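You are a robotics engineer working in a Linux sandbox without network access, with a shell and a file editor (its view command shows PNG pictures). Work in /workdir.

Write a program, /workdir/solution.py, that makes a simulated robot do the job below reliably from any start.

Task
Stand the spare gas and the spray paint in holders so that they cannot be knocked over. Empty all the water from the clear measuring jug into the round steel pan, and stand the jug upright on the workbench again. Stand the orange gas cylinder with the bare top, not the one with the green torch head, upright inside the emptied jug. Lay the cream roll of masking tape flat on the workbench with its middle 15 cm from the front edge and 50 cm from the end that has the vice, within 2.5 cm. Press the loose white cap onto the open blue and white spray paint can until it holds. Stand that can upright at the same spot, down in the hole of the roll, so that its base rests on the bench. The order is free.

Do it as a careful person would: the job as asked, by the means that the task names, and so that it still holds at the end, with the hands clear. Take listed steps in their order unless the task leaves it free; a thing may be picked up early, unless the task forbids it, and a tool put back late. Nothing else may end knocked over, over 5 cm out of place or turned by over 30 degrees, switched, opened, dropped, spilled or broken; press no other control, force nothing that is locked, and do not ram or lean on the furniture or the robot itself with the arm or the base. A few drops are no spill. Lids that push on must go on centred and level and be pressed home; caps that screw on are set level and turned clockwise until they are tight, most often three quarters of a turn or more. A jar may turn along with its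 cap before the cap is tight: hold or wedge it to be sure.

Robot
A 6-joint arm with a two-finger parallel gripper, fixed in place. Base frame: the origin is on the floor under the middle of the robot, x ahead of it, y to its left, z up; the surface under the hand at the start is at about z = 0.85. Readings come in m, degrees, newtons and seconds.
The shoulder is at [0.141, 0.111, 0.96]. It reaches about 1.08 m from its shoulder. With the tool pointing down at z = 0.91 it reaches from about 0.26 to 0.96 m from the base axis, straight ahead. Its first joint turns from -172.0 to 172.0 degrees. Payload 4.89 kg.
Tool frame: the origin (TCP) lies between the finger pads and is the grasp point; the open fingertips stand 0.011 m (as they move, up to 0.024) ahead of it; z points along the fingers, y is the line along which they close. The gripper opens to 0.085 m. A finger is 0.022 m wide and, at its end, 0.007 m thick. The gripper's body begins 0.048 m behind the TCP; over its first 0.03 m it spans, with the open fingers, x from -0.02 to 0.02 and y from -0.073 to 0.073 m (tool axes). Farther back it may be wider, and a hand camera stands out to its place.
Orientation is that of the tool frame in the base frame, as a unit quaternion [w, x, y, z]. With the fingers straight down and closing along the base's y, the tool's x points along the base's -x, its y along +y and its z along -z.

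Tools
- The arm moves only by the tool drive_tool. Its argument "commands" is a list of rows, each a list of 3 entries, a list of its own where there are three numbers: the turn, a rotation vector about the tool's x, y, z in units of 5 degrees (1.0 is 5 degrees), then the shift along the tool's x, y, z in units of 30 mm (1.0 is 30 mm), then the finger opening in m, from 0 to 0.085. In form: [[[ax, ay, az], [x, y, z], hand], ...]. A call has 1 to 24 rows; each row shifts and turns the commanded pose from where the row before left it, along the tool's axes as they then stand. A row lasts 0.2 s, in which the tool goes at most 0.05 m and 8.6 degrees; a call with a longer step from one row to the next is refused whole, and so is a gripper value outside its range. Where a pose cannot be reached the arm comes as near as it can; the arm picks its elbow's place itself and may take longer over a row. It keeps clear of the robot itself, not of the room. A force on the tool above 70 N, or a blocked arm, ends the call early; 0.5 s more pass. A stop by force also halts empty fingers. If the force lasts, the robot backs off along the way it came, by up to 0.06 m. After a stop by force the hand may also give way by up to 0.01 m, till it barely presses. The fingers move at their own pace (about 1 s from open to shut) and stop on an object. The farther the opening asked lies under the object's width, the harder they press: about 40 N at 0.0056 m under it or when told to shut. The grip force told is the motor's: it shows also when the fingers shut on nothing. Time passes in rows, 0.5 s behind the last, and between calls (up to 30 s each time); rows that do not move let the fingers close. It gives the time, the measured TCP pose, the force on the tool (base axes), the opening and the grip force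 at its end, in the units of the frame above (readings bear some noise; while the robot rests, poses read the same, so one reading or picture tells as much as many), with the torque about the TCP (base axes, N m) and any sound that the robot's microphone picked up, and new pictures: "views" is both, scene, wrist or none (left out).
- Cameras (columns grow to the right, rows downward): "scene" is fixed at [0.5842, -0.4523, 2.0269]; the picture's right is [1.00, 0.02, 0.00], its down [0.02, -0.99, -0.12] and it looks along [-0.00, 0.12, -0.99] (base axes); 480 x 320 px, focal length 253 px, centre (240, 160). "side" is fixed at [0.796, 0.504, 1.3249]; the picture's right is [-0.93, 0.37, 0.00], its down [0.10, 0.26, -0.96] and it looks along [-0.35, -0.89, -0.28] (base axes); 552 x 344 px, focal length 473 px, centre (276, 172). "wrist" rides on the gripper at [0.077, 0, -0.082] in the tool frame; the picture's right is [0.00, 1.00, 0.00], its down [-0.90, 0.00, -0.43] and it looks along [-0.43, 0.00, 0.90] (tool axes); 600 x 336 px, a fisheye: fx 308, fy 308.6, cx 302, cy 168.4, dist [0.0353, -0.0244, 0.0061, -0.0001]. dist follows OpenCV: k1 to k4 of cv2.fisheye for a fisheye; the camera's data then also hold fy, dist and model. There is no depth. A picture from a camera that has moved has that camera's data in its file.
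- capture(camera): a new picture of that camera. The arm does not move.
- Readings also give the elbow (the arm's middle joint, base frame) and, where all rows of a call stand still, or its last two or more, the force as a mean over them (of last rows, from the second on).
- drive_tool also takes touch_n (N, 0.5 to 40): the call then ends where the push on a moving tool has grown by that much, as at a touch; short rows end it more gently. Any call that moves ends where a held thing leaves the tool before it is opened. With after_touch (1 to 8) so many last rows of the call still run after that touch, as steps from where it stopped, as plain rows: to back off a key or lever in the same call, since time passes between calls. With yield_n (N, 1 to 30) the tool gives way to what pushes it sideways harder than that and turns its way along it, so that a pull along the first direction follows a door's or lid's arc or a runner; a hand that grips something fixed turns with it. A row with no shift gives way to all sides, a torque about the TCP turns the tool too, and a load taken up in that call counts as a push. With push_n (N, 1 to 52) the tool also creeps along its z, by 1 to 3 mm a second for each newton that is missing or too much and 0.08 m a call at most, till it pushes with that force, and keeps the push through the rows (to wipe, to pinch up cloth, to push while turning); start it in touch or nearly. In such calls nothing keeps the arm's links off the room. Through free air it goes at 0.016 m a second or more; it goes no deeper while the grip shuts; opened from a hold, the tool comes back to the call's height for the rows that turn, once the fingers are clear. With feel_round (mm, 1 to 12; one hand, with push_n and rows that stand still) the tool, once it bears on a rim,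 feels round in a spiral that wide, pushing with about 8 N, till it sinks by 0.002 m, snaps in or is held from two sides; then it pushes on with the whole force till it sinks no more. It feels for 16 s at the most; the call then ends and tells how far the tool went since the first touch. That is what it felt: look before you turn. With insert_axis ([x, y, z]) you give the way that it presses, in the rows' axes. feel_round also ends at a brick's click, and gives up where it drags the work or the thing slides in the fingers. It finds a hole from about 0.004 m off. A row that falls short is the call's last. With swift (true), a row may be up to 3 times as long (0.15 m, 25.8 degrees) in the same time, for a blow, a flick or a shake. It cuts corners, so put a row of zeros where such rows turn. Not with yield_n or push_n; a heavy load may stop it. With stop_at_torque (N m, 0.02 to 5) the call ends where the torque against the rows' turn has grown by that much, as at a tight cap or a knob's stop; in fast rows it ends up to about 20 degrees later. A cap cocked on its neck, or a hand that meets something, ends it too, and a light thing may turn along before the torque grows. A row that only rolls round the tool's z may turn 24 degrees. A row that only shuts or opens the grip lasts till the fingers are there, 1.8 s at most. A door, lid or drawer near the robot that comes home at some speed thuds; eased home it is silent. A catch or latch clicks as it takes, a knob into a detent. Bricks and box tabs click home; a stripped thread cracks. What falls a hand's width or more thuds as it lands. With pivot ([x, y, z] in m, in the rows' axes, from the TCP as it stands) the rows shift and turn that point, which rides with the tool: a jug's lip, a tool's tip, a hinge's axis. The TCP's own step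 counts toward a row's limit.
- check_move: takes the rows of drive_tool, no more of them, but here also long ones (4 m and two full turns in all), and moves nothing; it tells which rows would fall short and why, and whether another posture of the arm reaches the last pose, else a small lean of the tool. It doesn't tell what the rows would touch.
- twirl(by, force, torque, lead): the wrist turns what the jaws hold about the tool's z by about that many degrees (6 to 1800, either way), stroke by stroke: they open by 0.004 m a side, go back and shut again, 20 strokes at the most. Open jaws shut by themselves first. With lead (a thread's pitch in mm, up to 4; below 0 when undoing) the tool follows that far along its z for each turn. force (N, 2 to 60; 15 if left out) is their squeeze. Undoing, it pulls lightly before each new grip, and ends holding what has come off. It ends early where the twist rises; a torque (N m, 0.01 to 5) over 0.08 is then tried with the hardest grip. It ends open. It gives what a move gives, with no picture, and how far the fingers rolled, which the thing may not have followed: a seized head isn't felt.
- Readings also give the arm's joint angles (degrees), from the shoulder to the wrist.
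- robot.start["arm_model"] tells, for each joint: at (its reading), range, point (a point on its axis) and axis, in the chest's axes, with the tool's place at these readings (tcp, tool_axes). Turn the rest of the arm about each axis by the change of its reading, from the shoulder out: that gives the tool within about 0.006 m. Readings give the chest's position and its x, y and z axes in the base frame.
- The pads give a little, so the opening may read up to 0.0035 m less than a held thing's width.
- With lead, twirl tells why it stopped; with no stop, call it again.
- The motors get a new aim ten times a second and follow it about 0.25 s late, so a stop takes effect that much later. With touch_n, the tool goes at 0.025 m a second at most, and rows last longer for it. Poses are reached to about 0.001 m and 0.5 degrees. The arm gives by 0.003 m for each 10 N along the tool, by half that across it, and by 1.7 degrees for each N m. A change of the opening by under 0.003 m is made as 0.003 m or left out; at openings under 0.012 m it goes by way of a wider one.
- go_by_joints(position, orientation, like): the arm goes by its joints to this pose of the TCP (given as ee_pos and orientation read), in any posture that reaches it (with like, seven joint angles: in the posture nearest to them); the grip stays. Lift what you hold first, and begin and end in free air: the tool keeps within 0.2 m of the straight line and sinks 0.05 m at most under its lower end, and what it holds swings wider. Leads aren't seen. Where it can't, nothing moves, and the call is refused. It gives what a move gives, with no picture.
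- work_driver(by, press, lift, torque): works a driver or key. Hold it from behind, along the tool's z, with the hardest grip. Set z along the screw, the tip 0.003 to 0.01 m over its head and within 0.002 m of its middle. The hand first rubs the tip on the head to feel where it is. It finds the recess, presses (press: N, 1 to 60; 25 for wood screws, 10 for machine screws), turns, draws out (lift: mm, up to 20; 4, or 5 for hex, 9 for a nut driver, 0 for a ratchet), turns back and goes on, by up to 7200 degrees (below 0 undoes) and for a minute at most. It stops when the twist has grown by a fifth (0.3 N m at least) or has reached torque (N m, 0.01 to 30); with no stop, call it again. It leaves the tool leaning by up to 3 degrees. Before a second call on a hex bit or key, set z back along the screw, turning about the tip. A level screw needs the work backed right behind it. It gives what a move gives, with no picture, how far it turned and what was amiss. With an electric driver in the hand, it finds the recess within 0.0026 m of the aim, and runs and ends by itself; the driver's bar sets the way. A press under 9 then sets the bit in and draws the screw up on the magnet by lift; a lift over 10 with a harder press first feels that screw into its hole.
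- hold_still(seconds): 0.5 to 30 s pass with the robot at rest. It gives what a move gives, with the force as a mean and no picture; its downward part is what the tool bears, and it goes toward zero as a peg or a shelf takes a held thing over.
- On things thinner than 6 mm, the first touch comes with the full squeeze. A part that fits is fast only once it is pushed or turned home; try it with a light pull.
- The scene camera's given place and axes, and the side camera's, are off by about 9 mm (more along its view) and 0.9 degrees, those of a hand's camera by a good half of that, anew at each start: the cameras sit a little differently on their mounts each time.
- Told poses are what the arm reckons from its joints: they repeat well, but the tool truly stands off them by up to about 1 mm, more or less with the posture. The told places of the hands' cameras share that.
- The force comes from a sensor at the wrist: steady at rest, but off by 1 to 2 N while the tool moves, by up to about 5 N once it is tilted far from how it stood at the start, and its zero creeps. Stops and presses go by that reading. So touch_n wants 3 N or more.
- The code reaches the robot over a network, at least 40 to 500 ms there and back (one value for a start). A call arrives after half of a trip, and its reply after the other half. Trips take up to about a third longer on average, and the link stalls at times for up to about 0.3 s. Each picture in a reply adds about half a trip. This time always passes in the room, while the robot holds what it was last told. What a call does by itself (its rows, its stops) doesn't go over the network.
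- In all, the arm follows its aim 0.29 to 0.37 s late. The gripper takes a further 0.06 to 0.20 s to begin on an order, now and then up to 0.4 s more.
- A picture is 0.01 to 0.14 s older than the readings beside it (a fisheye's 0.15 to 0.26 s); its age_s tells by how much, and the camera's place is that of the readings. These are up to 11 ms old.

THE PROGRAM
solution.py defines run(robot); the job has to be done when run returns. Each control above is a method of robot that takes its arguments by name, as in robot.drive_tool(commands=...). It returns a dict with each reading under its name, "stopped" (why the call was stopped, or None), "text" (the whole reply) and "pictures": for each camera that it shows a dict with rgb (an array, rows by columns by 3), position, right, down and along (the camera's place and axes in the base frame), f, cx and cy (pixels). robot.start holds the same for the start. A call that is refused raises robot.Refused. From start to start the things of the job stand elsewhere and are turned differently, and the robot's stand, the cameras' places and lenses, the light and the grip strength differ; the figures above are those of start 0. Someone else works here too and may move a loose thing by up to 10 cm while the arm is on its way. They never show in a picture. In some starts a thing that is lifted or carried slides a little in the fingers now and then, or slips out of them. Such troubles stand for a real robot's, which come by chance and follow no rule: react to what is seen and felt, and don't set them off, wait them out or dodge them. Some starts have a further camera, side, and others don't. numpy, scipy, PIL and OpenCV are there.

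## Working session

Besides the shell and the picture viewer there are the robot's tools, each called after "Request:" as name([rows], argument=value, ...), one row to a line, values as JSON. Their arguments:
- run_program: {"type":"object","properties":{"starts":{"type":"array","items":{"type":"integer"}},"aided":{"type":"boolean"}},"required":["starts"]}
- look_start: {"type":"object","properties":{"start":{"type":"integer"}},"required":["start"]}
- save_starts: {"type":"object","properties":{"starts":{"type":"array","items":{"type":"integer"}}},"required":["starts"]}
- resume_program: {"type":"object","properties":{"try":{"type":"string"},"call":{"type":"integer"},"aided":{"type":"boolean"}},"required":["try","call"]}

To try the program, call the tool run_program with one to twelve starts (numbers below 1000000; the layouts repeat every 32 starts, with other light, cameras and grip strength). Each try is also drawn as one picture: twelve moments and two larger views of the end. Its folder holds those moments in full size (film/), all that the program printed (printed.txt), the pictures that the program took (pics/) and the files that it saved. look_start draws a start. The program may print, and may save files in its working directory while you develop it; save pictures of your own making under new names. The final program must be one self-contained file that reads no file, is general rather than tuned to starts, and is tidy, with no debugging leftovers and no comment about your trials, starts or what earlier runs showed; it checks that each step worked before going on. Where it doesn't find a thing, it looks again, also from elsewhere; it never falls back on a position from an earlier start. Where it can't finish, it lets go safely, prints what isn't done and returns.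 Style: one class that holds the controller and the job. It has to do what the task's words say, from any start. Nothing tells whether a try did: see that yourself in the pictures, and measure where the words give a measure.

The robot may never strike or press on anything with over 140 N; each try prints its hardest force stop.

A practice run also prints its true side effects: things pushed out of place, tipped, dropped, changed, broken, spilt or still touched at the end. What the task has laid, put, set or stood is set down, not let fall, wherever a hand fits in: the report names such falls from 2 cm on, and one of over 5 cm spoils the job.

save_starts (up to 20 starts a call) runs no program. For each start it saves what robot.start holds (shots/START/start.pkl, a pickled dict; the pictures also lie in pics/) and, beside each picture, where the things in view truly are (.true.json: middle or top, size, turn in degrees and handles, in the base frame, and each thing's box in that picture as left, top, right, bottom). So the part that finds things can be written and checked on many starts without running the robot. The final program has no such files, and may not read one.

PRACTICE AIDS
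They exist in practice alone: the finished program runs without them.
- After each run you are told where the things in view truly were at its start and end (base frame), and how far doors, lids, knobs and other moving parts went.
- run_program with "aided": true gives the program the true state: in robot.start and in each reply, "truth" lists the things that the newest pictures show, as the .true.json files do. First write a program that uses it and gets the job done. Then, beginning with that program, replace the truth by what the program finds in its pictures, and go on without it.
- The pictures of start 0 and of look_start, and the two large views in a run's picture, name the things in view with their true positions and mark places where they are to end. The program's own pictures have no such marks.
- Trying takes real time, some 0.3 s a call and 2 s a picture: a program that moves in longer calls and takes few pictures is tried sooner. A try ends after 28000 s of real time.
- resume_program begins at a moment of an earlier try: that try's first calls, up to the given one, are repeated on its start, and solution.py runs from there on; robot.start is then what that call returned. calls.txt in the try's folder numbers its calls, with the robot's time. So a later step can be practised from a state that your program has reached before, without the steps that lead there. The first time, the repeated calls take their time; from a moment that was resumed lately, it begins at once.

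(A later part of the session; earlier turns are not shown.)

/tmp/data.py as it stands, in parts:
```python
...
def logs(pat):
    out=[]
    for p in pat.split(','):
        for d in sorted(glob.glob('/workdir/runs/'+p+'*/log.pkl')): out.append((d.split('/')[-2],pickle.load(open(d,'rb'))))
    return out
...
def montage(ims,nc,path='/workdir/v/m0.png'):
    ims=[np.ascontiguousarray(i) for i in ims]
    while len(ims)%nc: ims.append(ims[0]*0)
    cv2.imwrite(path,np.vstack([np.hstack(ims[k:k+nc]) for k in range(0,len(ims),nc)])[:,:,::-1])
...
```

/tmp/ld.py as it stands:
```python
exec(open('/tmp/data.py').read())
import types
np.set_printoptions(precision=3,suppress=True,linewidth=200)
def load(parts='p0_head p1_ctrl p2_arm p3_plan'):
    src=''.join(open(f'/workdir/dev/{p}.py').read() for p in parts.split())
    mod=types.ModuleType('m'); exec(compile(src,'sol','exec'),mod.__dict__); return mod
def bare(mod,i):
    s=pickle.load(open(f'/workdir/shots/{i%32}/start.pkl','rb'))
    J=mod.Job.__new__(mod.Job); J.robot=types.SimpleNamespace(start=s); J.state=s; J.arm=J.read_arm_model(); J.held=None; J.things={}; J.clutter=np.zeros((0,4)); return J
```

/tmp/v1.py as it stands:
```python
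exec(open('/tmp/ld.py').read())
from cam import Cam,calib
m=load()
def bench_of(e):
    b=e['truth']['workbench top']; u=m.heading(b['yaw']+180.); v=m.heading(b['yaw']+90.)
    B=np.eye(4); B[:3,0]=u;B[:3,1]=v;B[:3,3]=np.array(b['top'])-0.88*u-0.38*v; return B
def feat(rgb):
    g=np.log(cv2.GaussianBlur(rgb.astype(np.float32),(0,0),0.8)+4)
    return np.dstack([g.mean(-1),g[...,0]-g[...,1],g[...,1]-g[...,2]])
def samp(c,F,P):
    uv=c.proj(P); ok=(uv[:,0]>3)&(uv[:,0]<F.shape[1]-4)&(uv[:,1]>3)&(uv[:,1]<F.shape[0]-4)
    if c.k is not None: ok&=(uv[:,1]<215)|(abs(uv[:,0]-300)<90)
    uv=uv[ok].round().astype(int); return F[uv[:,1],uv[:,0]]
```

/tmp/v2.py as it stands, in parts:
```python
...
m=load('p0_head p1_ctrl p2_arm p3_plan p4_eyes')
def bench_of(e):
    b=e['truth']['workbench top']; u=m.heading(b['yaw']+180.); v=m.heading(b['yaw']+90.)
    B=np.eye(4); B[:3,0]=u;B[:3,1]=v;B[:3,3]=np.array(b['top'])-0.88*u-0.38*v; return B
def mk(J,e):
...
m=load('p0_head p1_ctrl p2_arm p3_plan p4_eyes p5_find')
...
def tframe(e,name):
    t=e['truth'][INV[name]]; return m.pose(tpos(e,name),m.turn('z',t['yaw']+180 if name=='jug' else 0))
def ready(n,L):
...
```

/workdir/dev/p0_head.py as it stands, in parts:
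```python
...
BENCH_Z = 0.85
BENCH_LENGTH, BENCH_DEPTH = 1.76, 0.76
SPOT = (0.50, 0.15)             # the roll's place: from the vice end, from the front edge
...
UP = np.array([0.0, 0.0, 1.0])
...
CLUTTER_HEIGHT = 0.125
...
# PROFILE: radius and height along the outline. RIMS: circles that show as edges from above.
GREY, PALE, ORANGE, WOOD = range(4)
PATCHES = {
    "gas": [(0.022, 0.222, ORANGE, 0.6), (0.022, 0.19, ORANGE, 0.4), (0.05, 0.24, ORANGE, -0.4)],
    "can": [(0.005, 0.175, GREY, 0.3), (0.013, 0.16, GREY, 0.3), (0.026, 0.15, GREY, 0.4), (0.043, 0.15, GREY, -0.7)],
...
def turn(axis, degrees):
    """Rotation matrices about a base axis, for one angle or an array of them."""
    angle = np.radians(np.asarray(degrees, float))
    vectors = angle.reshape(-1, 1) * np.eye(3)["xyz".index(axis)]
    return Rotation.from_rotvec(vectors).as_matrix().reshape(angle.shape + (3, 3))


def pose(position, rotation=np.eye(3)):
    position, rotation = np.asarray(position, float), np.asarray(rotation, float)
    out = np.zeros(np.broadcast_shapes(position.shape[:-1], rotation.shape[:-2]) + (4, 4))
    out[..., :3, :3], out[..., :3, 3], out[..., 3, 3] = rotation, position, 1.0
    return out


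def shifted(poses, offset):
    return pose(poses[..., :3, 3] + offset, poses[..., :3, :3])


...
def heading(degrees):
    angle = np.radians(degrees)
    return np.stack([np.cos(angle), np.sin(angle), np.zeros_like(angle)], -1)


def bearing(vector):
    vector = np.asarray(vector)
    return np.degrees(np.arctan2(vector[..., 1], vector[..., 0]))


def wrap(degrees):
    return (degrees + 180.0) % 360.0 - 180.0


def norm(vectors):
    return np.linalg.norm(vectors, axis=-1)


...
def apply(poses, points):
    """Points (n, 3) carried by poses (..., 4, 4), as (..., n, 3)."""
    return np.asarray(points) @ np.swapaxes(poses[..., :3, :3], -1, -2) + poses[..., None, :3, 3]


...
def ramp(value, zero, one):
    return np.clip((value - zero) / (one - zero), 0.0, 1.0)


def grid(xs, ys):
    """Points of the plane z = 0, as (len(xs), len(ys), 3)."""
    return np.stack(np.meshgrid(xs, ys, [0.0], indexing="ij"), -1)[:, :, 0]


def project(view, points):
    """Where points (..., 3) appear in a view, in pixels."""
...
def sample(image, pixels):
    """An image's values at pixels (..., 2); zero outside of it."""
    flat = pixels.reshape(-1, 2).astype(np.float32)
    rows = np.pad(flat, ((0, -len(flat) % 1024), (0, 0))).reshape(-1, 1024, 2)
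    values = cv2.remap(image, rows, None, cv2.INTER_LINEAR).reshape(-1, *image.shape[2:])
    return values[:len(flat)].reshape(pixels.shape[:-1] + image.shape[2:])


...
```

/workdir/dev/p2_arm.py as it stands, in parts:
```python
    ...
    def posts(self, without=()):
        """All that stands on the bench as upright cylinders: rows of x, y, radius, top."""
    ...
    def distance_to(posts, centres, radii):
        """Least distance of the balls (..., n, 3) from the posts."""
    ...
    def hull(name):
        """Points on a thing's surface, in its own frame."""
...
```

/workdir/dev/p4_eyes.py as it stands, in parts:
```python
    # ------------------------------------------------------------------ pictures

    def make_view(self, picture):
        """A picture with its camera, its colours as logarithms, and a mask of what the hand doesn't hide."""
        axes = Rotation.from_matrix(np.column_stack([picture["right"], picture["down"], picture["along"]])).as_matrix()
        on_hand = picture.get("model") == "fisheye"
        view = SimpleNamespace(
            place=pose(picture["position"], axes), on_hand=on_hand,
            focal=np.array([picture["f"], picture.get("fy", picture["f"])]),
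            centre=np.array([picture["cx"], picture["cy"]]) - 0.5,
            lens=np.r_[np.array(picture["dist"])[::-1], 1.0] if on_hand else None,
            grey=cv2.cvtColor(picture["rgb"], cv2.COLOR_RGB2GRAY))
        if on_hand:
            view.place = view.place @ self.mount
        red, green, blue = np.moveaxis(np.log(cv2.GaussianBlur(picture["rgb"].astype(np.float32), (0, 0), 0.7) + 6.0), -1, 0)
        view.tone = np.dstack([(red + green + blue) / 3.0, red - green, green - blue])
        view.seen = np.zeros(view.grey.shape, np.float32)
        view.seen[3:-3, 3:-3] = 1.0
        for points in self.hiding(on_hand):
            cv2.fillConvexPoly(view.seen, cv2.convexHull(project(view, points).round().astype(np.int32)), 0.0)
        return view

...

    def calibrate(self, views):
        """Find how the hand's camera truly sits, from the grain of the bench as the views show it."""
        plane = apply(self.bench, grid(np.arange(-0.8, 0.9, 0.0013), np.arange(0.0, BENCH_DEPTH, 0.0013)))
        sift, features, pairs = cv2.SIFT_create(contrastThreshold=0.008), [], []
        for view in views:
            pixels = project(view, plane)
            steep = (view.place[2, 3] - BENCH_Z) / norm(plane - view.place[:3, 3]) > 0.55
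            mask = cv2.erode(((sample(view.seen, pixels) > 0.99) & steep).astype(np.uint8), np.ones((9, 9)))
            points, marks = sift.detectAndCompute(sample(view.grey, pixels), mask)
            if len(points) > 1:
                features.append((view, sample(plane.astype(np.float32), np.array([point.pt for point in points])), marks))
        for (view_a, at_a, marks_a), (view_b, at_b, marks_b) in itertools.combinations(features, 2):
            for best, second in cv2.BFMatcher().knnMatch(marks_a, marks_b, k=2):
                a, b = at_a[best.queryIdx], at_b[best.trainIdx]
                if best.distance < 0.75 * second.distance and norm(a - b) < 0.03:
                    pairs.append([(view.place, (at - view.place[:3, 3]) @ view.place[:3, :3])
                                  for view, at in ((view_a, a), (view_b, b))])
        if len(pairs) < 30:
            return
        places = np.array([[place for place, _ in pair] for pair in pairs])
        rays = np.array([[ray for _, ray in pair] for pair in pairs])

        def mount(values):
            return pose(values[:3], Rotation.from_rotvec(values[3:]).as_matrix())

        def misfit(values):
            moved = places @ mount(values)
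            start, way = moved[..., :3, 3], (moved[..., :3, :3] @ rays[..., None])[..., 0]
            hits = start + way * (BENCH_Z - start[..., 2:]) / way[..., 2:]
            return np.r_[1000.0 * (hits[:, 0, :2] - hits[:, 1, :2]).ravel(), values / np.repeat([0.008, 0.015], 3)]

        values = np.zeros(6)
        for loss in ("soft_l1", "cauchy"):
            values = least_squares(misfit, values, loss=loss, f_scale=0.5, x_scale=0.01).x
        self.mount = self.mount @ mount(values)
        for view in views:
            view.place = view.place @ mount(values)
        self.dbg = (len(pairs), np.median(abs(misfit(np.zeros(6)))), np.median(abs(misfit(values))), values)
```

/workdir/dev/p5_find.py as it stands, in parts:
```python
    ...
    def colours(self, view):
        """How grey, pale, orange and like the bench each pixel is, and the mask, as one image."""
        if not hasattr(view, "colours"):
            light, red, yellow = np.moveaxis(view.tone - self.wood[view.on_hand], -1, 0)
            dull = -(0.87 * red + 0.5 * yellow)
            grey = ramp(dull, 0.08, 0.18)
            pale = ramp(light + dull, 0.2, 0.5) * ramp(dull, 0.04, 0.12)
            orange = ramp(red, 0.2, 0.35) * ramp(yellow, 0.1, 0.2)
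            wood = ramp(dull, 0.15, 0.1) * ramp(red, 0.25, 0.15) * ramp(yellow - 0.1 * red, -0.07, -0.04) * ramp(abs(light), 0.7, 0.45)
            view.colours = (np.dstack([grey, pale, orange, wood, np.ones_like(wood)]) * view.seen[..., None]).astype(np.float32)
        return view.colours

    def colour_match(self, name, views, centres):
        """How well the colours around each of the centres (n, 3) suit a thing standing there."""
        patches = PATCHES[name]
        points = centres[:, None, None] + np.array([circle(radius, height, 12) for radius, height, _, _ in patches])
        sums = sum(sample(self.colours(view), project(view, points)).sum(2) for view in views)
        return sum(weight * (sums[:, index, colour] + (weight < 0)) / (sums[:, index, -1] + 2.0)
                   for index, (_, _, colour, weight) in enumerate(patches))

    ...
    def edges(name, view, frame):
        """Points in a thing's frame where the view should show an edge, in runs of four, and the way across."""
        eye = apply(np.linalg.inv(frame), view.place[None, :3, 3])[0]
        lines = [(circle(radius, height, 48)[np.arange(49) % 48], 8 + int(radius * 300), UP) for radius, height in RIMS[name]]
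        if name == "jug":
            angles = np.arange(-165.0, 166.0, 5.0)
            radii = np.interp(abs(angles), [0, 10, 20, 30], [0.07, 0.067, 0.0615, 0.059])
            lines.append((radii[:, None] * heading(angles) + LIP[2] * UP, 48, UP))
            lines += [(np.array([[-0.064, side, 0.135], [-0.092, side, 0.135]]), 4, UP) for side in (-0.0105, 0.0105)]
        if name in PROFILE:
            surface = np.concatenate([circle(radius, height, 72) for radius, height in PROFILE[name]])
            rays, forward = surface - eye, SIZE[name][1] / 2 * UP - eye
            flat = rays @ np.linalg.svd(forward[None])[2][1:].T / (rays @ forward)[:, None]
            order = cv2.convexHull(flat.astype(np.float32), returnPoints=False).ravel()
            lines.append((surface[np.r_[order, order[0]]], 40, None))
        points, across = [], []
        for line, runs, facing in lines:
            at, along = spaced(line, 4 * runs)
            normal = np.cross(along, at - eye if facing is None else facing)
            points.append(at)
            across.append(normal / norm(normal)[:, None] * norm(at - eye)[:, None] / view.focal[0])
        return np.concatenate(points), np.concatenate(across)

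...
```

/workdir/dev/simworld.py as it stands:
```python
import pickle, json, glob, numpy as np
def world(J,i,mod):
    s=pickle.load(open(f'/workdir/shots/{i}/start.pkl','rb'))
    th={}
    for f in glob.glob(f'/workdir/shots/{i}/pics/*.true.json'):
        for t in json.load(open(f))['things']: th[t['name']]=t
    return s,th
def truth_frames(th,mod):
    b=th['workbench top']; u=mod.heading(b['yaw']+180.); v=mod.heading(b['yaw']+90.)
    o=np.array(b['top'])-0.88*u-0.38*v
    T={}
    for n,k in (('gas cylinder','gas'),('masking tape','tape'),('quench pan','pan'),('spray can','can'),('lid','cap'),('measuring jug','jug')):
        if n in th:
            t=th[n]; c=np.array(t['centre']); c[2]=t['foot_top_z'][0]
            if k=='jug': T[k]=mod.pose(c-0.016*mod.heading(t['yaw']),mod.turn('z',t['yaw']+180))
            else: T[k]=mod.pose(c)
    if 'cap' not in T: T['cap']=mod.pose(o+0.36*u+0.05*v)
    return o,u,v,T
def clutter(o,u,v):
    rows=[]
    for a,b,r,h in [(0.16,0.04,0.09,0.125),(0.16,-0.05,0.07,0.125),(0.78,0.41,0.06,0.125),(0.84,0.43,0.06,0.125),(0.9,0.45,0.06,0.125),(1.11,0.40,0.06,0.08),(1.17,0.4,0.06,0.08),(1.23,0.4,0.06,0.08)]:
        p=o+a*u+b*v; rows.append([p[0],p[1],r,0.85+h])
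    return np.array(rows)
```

View /workdir/v/m0.png

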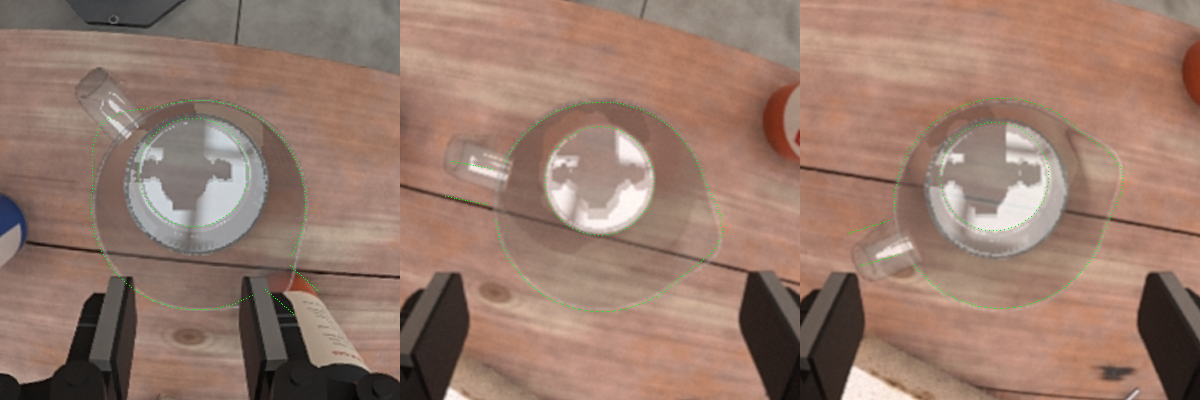

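```bash
cd /workdir/dev; python3 - <<'E'
p=open('p0_head.py').read()
p=p.replace("GREY, PALE, ORANGE, WOOD = range(4)","GREY, PALE, ORANGE, GREEN, WOOD = range(5)")
p=p.replace("(0.05, 0.24, ORANGE, -0.4)],","(0.05, 0.24, ORANGE, -0.4), (0.01, 0.3, GREEN, -2.0)],")
open('p0_head.py','w').write(p)
p=open('p5_find.py').read()
p=p.replace('''            wood = ramp(dull, 0.15, 0.1) * ramp(red, 0.25, 0.15) * ramp(yellow - 0.1 * red, -0.07, -0.04) * ramp(abs(light), 0.7, 0.45)
            view.colours = (np.dstack([grey, pale, orange, wood, np.ones_like(wood)]) * view.seen[..., None]).astype(np.float32)''','''            green = ramp(red, -0.4, -0.55) * ramp(yellow, -0.15, -0.05)
            wood = ramp(dull, 0.15, 0.1) * ramp(red, 0.25, 0.15) * ramp(abs(yellow - 0.25 * red), 0.08, 0.05) * ramp(abs(light), 0.7, 0.45)
            view.colours = (np.dstack([grey, pale, orange, green, wood, np.ones_like(wood)]) * view.seen[..., None]).astype(np.float32)''')
p=p.replace("How grey, pale, orange and like","How grey, pale, orange, green and like")
p=p.replace('''        return sum(weight * (sums[:, index, colour] + (weight < 0)) / (sums[:, index, -1] + 2.0)''','''        return sum(weight * (sums[:, index, colour] + (-1.0 < weight < 0.0)) / (sums[:, index, -1] + 2.0)''')
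p=p.replace('''for side in (-0.0105, 0.0105)]''','''for side in (-0.0105, 0.0105)]
            lines.append((np.array([[-0.06, 0.0, 0.135], [-0.08, 0.0, 0.135]]), 3, UP))''')
open('p5_find.py','w').write(p)
p=open('p4_eyes.py').read()
a=p.index('    def calibrate(')
p=p[:a]+'''    def calibrate(self, views):
        """Find how the hand's camera truly sits, from the grain of the bench in these and all earlier such views."""
        plane = apply(self.bench, grid(np.arange(-0.8, 1.3, 0.0013), np.arange(0.0, BENCH_DEPTH, 0.0013)))
        sift = cv2.SIFT_create(contrastThreshold=0.008)
        for view in views:
            pixels = project(view, plane)
            steep = (view.place[2, 3] - BENCH_Z) / norm(plane - view.place[:3, 3]) > 0.55
            mask = cv2.erode(((sample(view.seen, pixels) > 0.99) & steep).astype(np.uint8), np.ones((9, 9)))
            points, marks = sift.detectAndCompute(sample(view.grey, pixels), mask)
            if len(points) < 2:
                continue
            at = sample(plane.astype(np.float32), np.array([point.pt for point in points]))
            new = SimpleNamespace(told=view.told, marks=marks, at=at, rays=(at - view.place[:3, 3]) @ view.place[:3, :3])
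            for old in self.grains:
                same = [(best.queryIdx, best.trainIdx) for best, second in cv2.BFMatcher().knnMatch(new.marks, old.marks, k=2)
                        if best.distance < 0.75 * second.distance and norm(at[best.queryIdx] - old.at[best.trainIdx]) < 0.03]
                self.matches += [((new.told, old.told), (new.rays[a], old.rays[b])) for a, b in same[::1 + len(same) // 150]]
            self.grains.append(new)
        if len(self.matches) < 30:
            return
        places, rays = (np.array(column) for column in zip(*self.matches))

        def mount(values):
            return pose(values[:3], Rotation.from_rotvec(values[3:]).as_matrix())

        def misfit(values):
            moved = places @ mount(values)
            start, way = moved[..., :3, 3], (moved[..., :3, :3] @ rays[..., None])[..., 0]
            hits = start + way * (BENCH_Z - start[..., 2:]) / way[..., 2:]
            return np.r_[1000.0 * (hits[:, 0, :2] - hits[:, 1, :2]).ravel(), values / 0.01]

        values = np.zeros(6)
        for loss in ("soft_l1", "cauchy"):
            values = least_squares(misfit, values, loss=loss, f_scale=0.5, x_scale=0.01).x
        self.mount = mount(values)
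        for view in views:
            view.place = view.told @ self.mount

    # ------------------------------------------------------------------ finding the bench

    @staticmethod
    def mean_over(views, images, points):
        """The mean of some images of the views at the points (n, m, 3), over m and over what is seen."""
        pixels = [project(view, points) for view in views]
        total = sum(sample(image * view.seen, at).sum(1) for view, image, at in zip(views, images, pixels))
        return total / (sum(sample(view.seen, at).sum(1) for view, at in zip(views, pixels)) + 0.2 * points.shape[1])

    def find_front(self, views, azimuths, distances, depth):
        """A frame on the bench's front edge, next to the robot: the line with wood beyond it and floor before it."""
        redness = [np.clip(view.tone[..., 1] - np.median(view.tone[..., 1]), -0.15, 0.1) for view in views]
        foot = np.r_[self.arm.base[:2], BENCH_Z]
        step = distances[1] - distances[0]
        kernel = np.repeat([1.0, 0.0, -1.0], [round(depth / step), 1, round(depth / step)])
        lines = grid(np.arange(-0.6, 0.6, 0.02), distances).swapaxes(0, 1)
        scores = np.array([np.convolve(self.mean_over(views, redness, apply(pose(foot, turn("z", azimuth - 90.0)), lines)), kernel, "valid")
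                           for azimuth in azimuths])
        which, where = np.unravel_index(np.argmax(scores), scores.shape)
        return pose(foot + distances[where + len(kernel) // 2] * heading(azimuths[which]), turn("z", azimuths[which] - 90.0))

    def covered(self, views, points):
        """Which of these points of the bench don't show bare wood."""
        sums = sum(sample(self.colours(view), project(view, points)) for view in views)
        return sums[..., WOOD] < 0.3 * sums[..., -1] - 0.1

    def find_corner(self, views):
        """Move the bench's frame along the front edge to the end that has the vice, with x along the bench."""
        along = np.arange(-1.2, 1.2, 0.004)
        strip = apply(self.bench, grid(along, np.arange(0.02, 0.11, 0.01)))
        steel = self.covered(views, strip) & (self.distance_to(self.posts(), strip[..., None, :], 0.0) > 0.01)
        bare = ~self.covered(views, strip + 0.2 * self.bench[:3, 1])
        vice = along[np.argmax(np.convolve(steel.mean(1) * bare.mean(1), np.ones(35), "same"))]
        ends = vice + np.r_[-np.arange(0.05, 0.45, 0.001), np.arange(0.05, 0.45, 0.001)]
        outward = np.sign(ends - vice)
        lines = apply(self.bench, grid(ends, np.arange(0.02, BENCH_DEPTH, 0.01)))
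        total, count = 0.0, 30.0
        for view in views:
            inner, outer = (project(view, lines + side * outward[:, None, None] * self.bench[:3, 0]) for side in (-0.003, 0.003))
            over = (ends - (view.place[:3, 3] - self.bench[:3, 3]) @ self.bench[:3, 0]) * outward > 0.0
            seen = sample(view.seen, inner) * sample(view.seen, outer) * over[:, None]
            step = norm((sample(view.tone, inner) - sample(view.tone, outer)) * [1.0, 2.0, 2.0])
            total += (seen * np.log1p(step / 0.05) * sample(self.colours(view), inner)[..., WOOD]).sum(1)
            count += seen.sum(1)
        best = np.argmax(total / count)
        self.dbg = (vice, ends[best], (total / count)[best], (total / count)[abs(ends - ends[best]) > 0.02].max())
        self.bench = shifted(self.bench, ends[best] * self.bench[:3, 0]) @ np.diag([-outward[best], 1.0, 1.0, 1.0])

    def map_clutter(self, views):
        """Note where other things lie on the bench; the bulky ones become posts to keep clear of."""
        cell = 0.01
        points = apply(self.bench, grid(np.arange(0.015, BENCH_LENGTH, cell), np.arange(0.015, BENCH_DEPTH - 0.01, cell)))
        other = self.covered(views, points) & (self.distance_to(self.posts(), points[..., None, :], 0.0) > 0.015)
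        self.litter = points[cv2.morphologyEx(other.astype(np.uint8), cv2.MORPH_OPEN, np.ones((2, 2))) > 0]
        closed = cv2.morphologyEx(other.astype(np.uint8), cv2.MORPH_CLOSE, np.ones((3, 3)))
        bulky = cv2.morphologyEx(closed, cv2.MORPH_OPEN, np.ones((6, 6))) > 0
        bulky &= norm(points[..., :2] - self.arm.base[:2]) < 1.25
        overhang = [points[::2, 0][bulky[::2, 0]] - out * self.bench[:3, 1] for out in (0.04, 0.08, 0.12)]
        middles = np.concatenate([points[::2, ::2][bulky[::2, ::2]], *overhang])
        self.clutter = np.column_stack([middles[:, :2], np.tile([0.025, BENCH_Z + CLUTTER_HEIGHT], (len(middles), 1))])
        self.dbg = (other, bulky)

'''
p=p.replace('''            place=pose(picture["position"], axes), on_hand=on_hand,''','''            told=pose(picture["position"], axes), on_hand=on_hand,''').replace('''        if on_hand:
            view.place = view.place @ self.mount
''','''        view.place = view.told @ self.mount if on_hand else view.told
''')
open('p4_eyes.py','w').write(p)
E
cd ..; cat > /tmp/t12.py <<'E'
exec(open('/tmp/v2.py').read())
import json
for i in range(32):
    J=bare(m,i); J.mount=np.eye(4); s=J.state
    b=[t for t in json.load(open(glob.glob(f'shots/{i}/pics/*scene.true.json')[0]))['things'] if t['name']=='workbench top'][0]
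    TB=bench_of(dict(truth={'workbench top':b})); t=time.time()
    V=[J.make_view(s['pictures'][c]) for c in ('scene','wrist')]
    B=J.find_front(V,np.arange(-180,180,3.),np.arange(-0.05,0.95,0.01),0.15)
    print(i,round(float(m.wrap(m.bearing(B[:3,1])-m.bearing(TB[:3,1])))),round((B[:3,3]-TB[:3,3])@TB[:3,1],3),end=' | ')
print(time.time()-t)
ims=[]
for n,L in logs('011'):
    J,V,S=ready(n,L); TB=J.true_bench; e=[e for e in L if e['tag']=='survey'][-1]
    az=m.bearing(TB[:3,1])+2; d=(TB[:3,3]-J.arm.base)@TB[:3,1]+.02
    W=[v for v in V if (v.place[:3,3]-TB[:3,3])@TB[:3,1]>0.04]
    J.bench=J.find_front(W,az+np.arange(-6,6,.2),d+np.arange(-.07,.07,.001),0.006)
    J.things={k:tframe(e,k) for k in m.SIZE}
    J.find_corner(V); dbg=J.dbg
    print(n,len(W),(m.apply(np.linalg.inv(TB),m.apply(J.bench,[[.5,.15,0]]))[0,:2]-[.5,.15]).round(4),np.round(dbg,2),end=' ')
    J.map_clutter(V); o,bk=J.dbg; print(len(J.clutter))
    ims.append(cv2.resize(np.dstack([o*255,bk*255,bk*0+60]).astype(np.uint8).swapaxes(0,1),None,fx=2.2,fy=2.2,interpolation=0))
montage(ims,3)
E
python3 /tmp/t12.py
```

```text
0 0 -0.037 | 1 0 -0.007 | 2 0 -0.028 | 3 6 -0.04 | 4 9 0.017 | 5 3 -0.018 | 6 3 -0.008 | 7 9 0.028 | 8 3 -0.018 | 9 0 -0.038 | 10 0 -0.018 | 11 6 -0.04 | 12 3 -0.028 | 13 12 0.001 | 14 105 -0.615 | 15 105 -0.681 | 16 0 -0.018 | 17 -90 -0.26 | 18 0 -0.028 | 19 3 -0.008 | 20 0 -0.018 | 21 0 -0.017 | 22 3 -0.019 | 23 114 -0.734 | 24 0 -0.017 | 25 12 -0.007 | 26 3 -0.018 | 27 0 -0.018 | 28 6 -0.03 | 29 -6 -0.07 | 30 0 -0.017 | 31 3 -0.018 | 0.1006772518157959
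011_start10 6 [-0.019 -0.019] [0.46 0.64 1.67 0.41] 286
011_start11 4 [-0.02  -0.018] [0.44 0.59 1.61 0.38] 267
011_start12 6 [-0.021 -0.019] [0.4  0.6  1.85 0.45] 261
011_start13 4 [-0.021 -0.018] [0.4  0.6  1.7  0.45] 245
011_start14 4 [-0.019 -0.021] [0.44 0.59 1.73 0.41] 303
011_start15 4 [-0.019 -0.018] [0.36 0.55 1.77 0.53] 219
011_start16 4 [-0.021 -0.02 ] [0.4  0.6  1.75 0.45] 251
011_start17 6 [-0.02  -0.019] [0.34 0.5  1.88 0.55] 187
011_start18 4 [-0.019 -0.02 ] [0.4  0.59 1.93 0.49] 236
011_start19 6 [-0.019 -0.019] [0.43 0.59 1.75 0.45] 289
011_start8 6 [-0.019 -0.02 ] [0.45 0.64 1.48 0.38] 316
011_start9 4 [-0.019 -0.018] [0.44 0.6  1.81 0.46] 282
```

```bash
cd /workdir; ls start0/pics pics 2>/dev/null | head -20; python3 - <<'E'
exec(open('/tmp/v2.py').read())
import json
b=[t for t in json.load(open(glob.glob(f'shots/0/pics/*scene.true.json')[0]))['things'] if t['name']=='workbench top'][0]; print(b)
TB=bench_of(dict(truth={'workbench top':b})); print(m.apply(TB,[[.5,.15,0],[.48,.13,0]]))
im=cv2.imread('start0/pics/000_scene.png'); print(im.shape)
cv2.imwrite('v/m1.png',cv2.resize(im,None,fx=2,fy=2,interpolation=cv2.INTER_CUBIC))
E
```

```text
pics:

start0/pics:
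000_scene.json
000_scene.png
000_side.json
000_side.png
000_wrist.json
000_wrist.png
{'name': 'workbench top', 'top': [0.813, -0.318, 0.85], 'size': [1.76, 0.76], 'yaw': -135.0}
[[ 0.382 -0.424  0.85 ]
 [ 0.353 -0.424  0.85 ]]
(320, 480, 3)
```

View /workdir/v/m1.png

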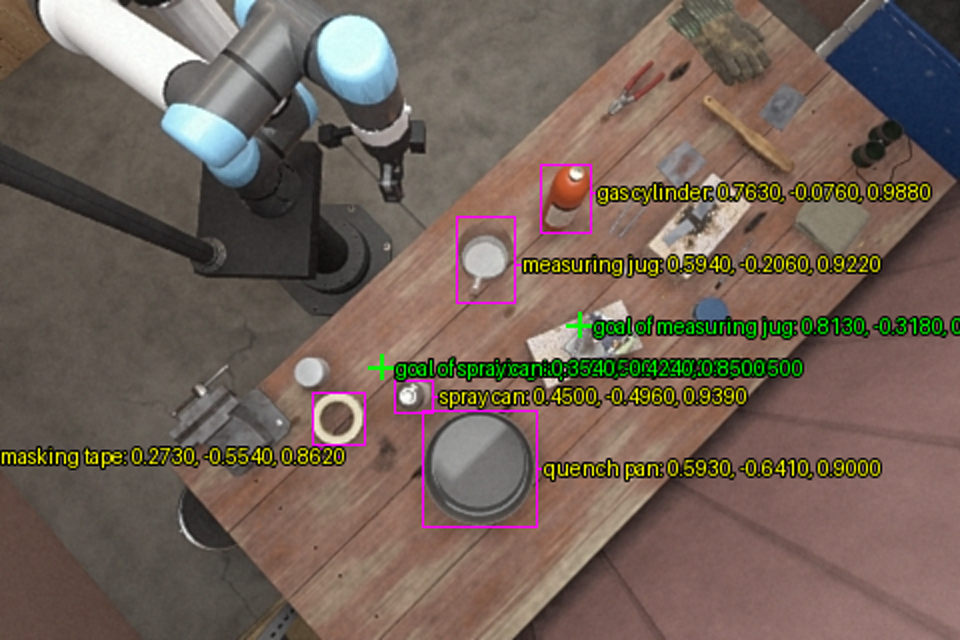

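```bash
cd /workdir
sed -i 's/BENCH_LENGTH, BENCH_DEPTH = 1.76, 0.76/BENCH_LENGTH, BENCH_DEPTH = 1.8, 0.8/' dev/p0_head.py; sed -i 's/0\.88\*u-0\.38\*v/0.9*u-0.4*v/' /tmp/v2.py /tmp/v1.py dev/simworld.py; sed -i 's/o+0.36\*u+0.05\*v/o+0.38*u+0.07*v/; s/p=o+a\*u+b\*v/p=o+(a+.02)*u+(b+.02)*v/' dev/simworld.py
cat > /tmp/t13.py <<'E'
exec(open('/tmp/v2.py').read())
import json
for depth,lo,hi in ((0.15,0.15,0.65),(0.25,0.15,0.65),(0.35,0.15,.65)):
  E=[]
  for i in range(32):
    J=bare(m,i); J.mount=np.eye(4); s=J.state
    b=[t for t in json.load(open(glob.glob(f'shots/{i}/pics/*scene.true.json')[0]))['things'] if t['name']=='workbench top'][0]
    TB=bench_of(dict(truth={'workbench top':b})); t=time.time()
    V=[J.make_view(s['pictures'][c]) for c in ('scene','wrist')]
    B=J.find_front(V,np.arange(-180,180,3.),np.arange(lo-depth,hi+depth,0.01),depth)
    E.append([float(m.wrap(m.bearing(B[:3,1])-m.bearing(TB[:3,1]))),(B[:3,3]-TB[:3,3])@TB[:3,1],(TB[:3,3]-J.arm.base)@TB[:3,1],(np.array(s['ee_pos'])-TB[:3,3])@TB[:3,1],m.wrap(m.bearing(TB[:3,1])-m.bearing(np.array(s['ee_pos'])))])
  E=np.array(E); print(depth,E[:,0].round().astype(int),abs(E[:,1]).max())
print(E[:,2:].min(0),E[:,2:].max(0),J.arm.base)
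E
python3 /tmp/t13.py
```

```text
0.15 [  0   0   0   6   9   3   3   9   3   0   0   6   3  12   3   0   0   9   0   3   0   0   3 114   0  12   3   0   6  -6   0   3] 0.7141060320732734
0.25 [   0    0    0    6    0    3    3    0    3    0    0    3    3    3    0    3    6 -108    0    3    0    0    6  111    0    6    3    0    3    0    0    3] 0.6872174346445112
0.35 [   0    0    0    6    0    3    3    0    3    0    0    6    0    3    0    3    0 -114    0    9    0    0    3  111    0    6    3    0    0   -3    0    3] 0.6872174346445116
[  0.24   -0.175 -54.587] [ 0.458  0.163 31.107] [ 0.06 -0.    0.96]
```

View /workdir/v/m0.png

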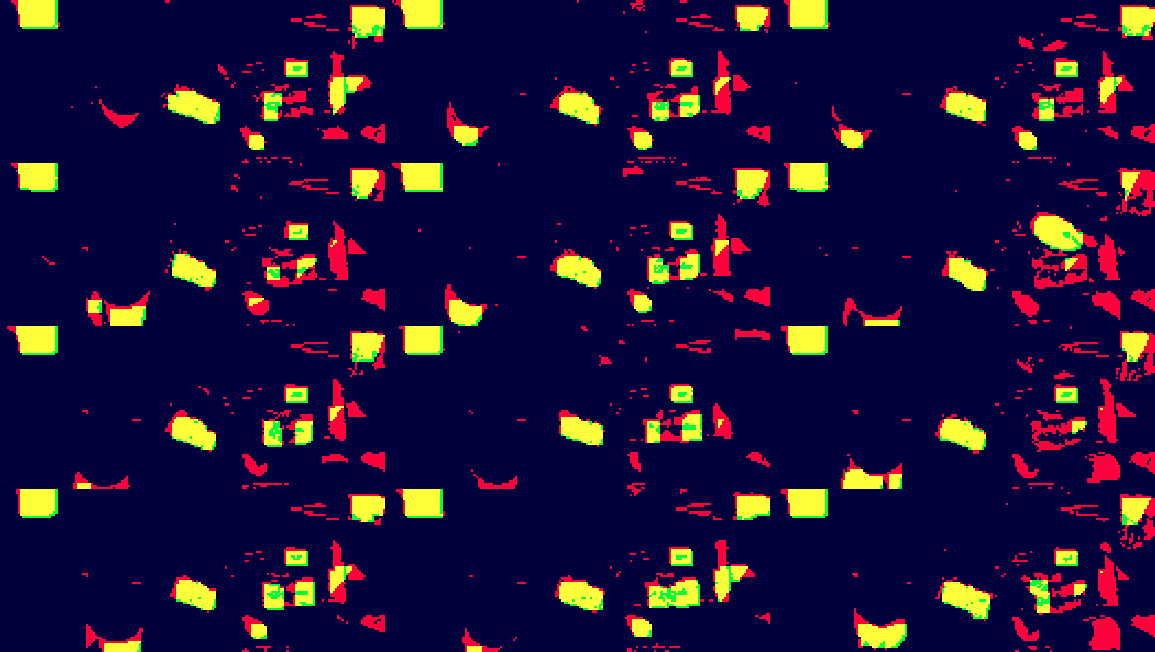

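```bash
cd /workdir; python3 - <<'E'
p=open('dev/p4_eyes.py').read()
p=p.replace('''        redness = [np.clip(view.tone[..., 1] - np.median(view.tone[..., 1]), -0.15, 0.1) for view in views]
''','''        warmth = [view.tone[..., 1] + 2.0 * view.tone[..., 2] for view in views]
        warmth = [np.clip(image - np.percentile(image, 80), -0.25, 0.0) + 0.125 for image in warmth]
''').replace("views, redness,","views, warmth,")
p=p.replace('''        """Which of these points of the bench don't show bare wood."""
        sums = sum(sample(self.colours(view), project(view, points)) for view in views)
''','''        """Which of these points of the bench show neither bare wood nor one of the job's things."""
        sums = 0.0
        for view in views:
            colours = self.colours(view).copy()
            for name, place in self.things.items():
                outline = project(view, apply(place, self.hull(name) * [1.2, 1.2, 1.03]))
                cv2.fillConvexPoly(view.free, cv2.convexHull(outline.round().astype(np.int32)), 0.0)
            sums += sample(colours, project(view, points))
''')
p=p.replace('''            colours = self.colours(view).copy()
''','''            free = np.ones_like(view.seen)
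''').replace("cv2.fillConvexPoly(view.free,","cv2.fillConvexPoly(free,").replace("sums += sample(colours, project(view, points))","sums += sample(self.colours(view) * free[..., None], project(view, points))")
p=p.replace("steel = self.covered(views, strip) & (self.distance_to(self.posts(), strip[..., None, :], 0.0) > 0.01)","steel = self.covered(views, strip)")
p=p.replace("other = self.covered(views, points) & (self.distance_to(self.posts(), points[..., None, :], 0.0) > 0.015)","other = self.covered(views, points)")
open('dev/p4_eyes.py','w').write(p)
E
python3 /tmp/t13.py; sed -i '2,9d' /tmp/t12.py; sed -i 's/^print(time.time()-t)//' /tmp/t12.py; python3 /tmp/t12.py
```

```text
0.15 [ 0  0  0  6  0  3  3  0  3  0  0  6  0  3  3  0  0  9  0  3  0  0  6  0  0  9  3  0  6 -3  0  3] 0.03655273536663867
0.25 [0 0 0 6 0 3 3 0 3 0 0 6 0 3 3 3 6 9 0 3 3 0 6 3 0 9 3 0 6 0 0 3] 0.04001890880068561
0.35 [ 0  0  0  9  0  3  3  0  3  0  0  6  0  3  3  3  3  9  0  9  0  0  6  0  0  9  3  0  6 -3  0  3] 0.03655273536663911
[  0.24   -0.175 -54.587] [ 0.458  0.163 31.107] [ 0.06 -0.    0.96]
011_start10 6 [ 0.001 -0.   ] [0.45 0.64 1.69 0.41] 275
011_start11 5 [0.001 0.001] [0.4  0.59 1.62 0.43] 244
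011_start12 6 [-0.001  0.001] [0.4  0.6  1.85 0.44] 243
011_start13 5 [-0.001  0.001] [0.4  0.59 1.74 0.44] 207
011_start14 5 [ 0.001 -0.001] [0.4  0.59 1.73 0.45] 270
011_start15 5 [0.    0.001] [0.35 0.55 1.83 0.52] 169
011_start16 5 [-0.001 -0.   ] [0.4  0.59 1.77 0.45] 213
011_start17 6 [0.    0.001] [0.31 0.5  1.89 0.54] 187
011_start18 5 [ 0.001 -0.001] [0.4  0.59 1.92 0.47] 226
011_start19 6 [0.002 0.001] [0.4  0.59 1.75 0.46] 266
011_start8 6 [ 0.001 -0.   ] [0.45 0.64 1.48 0.38] 313
011_start9 5 [0.002 0.001] [0.4  0.59 1.83 0.46] 220
```

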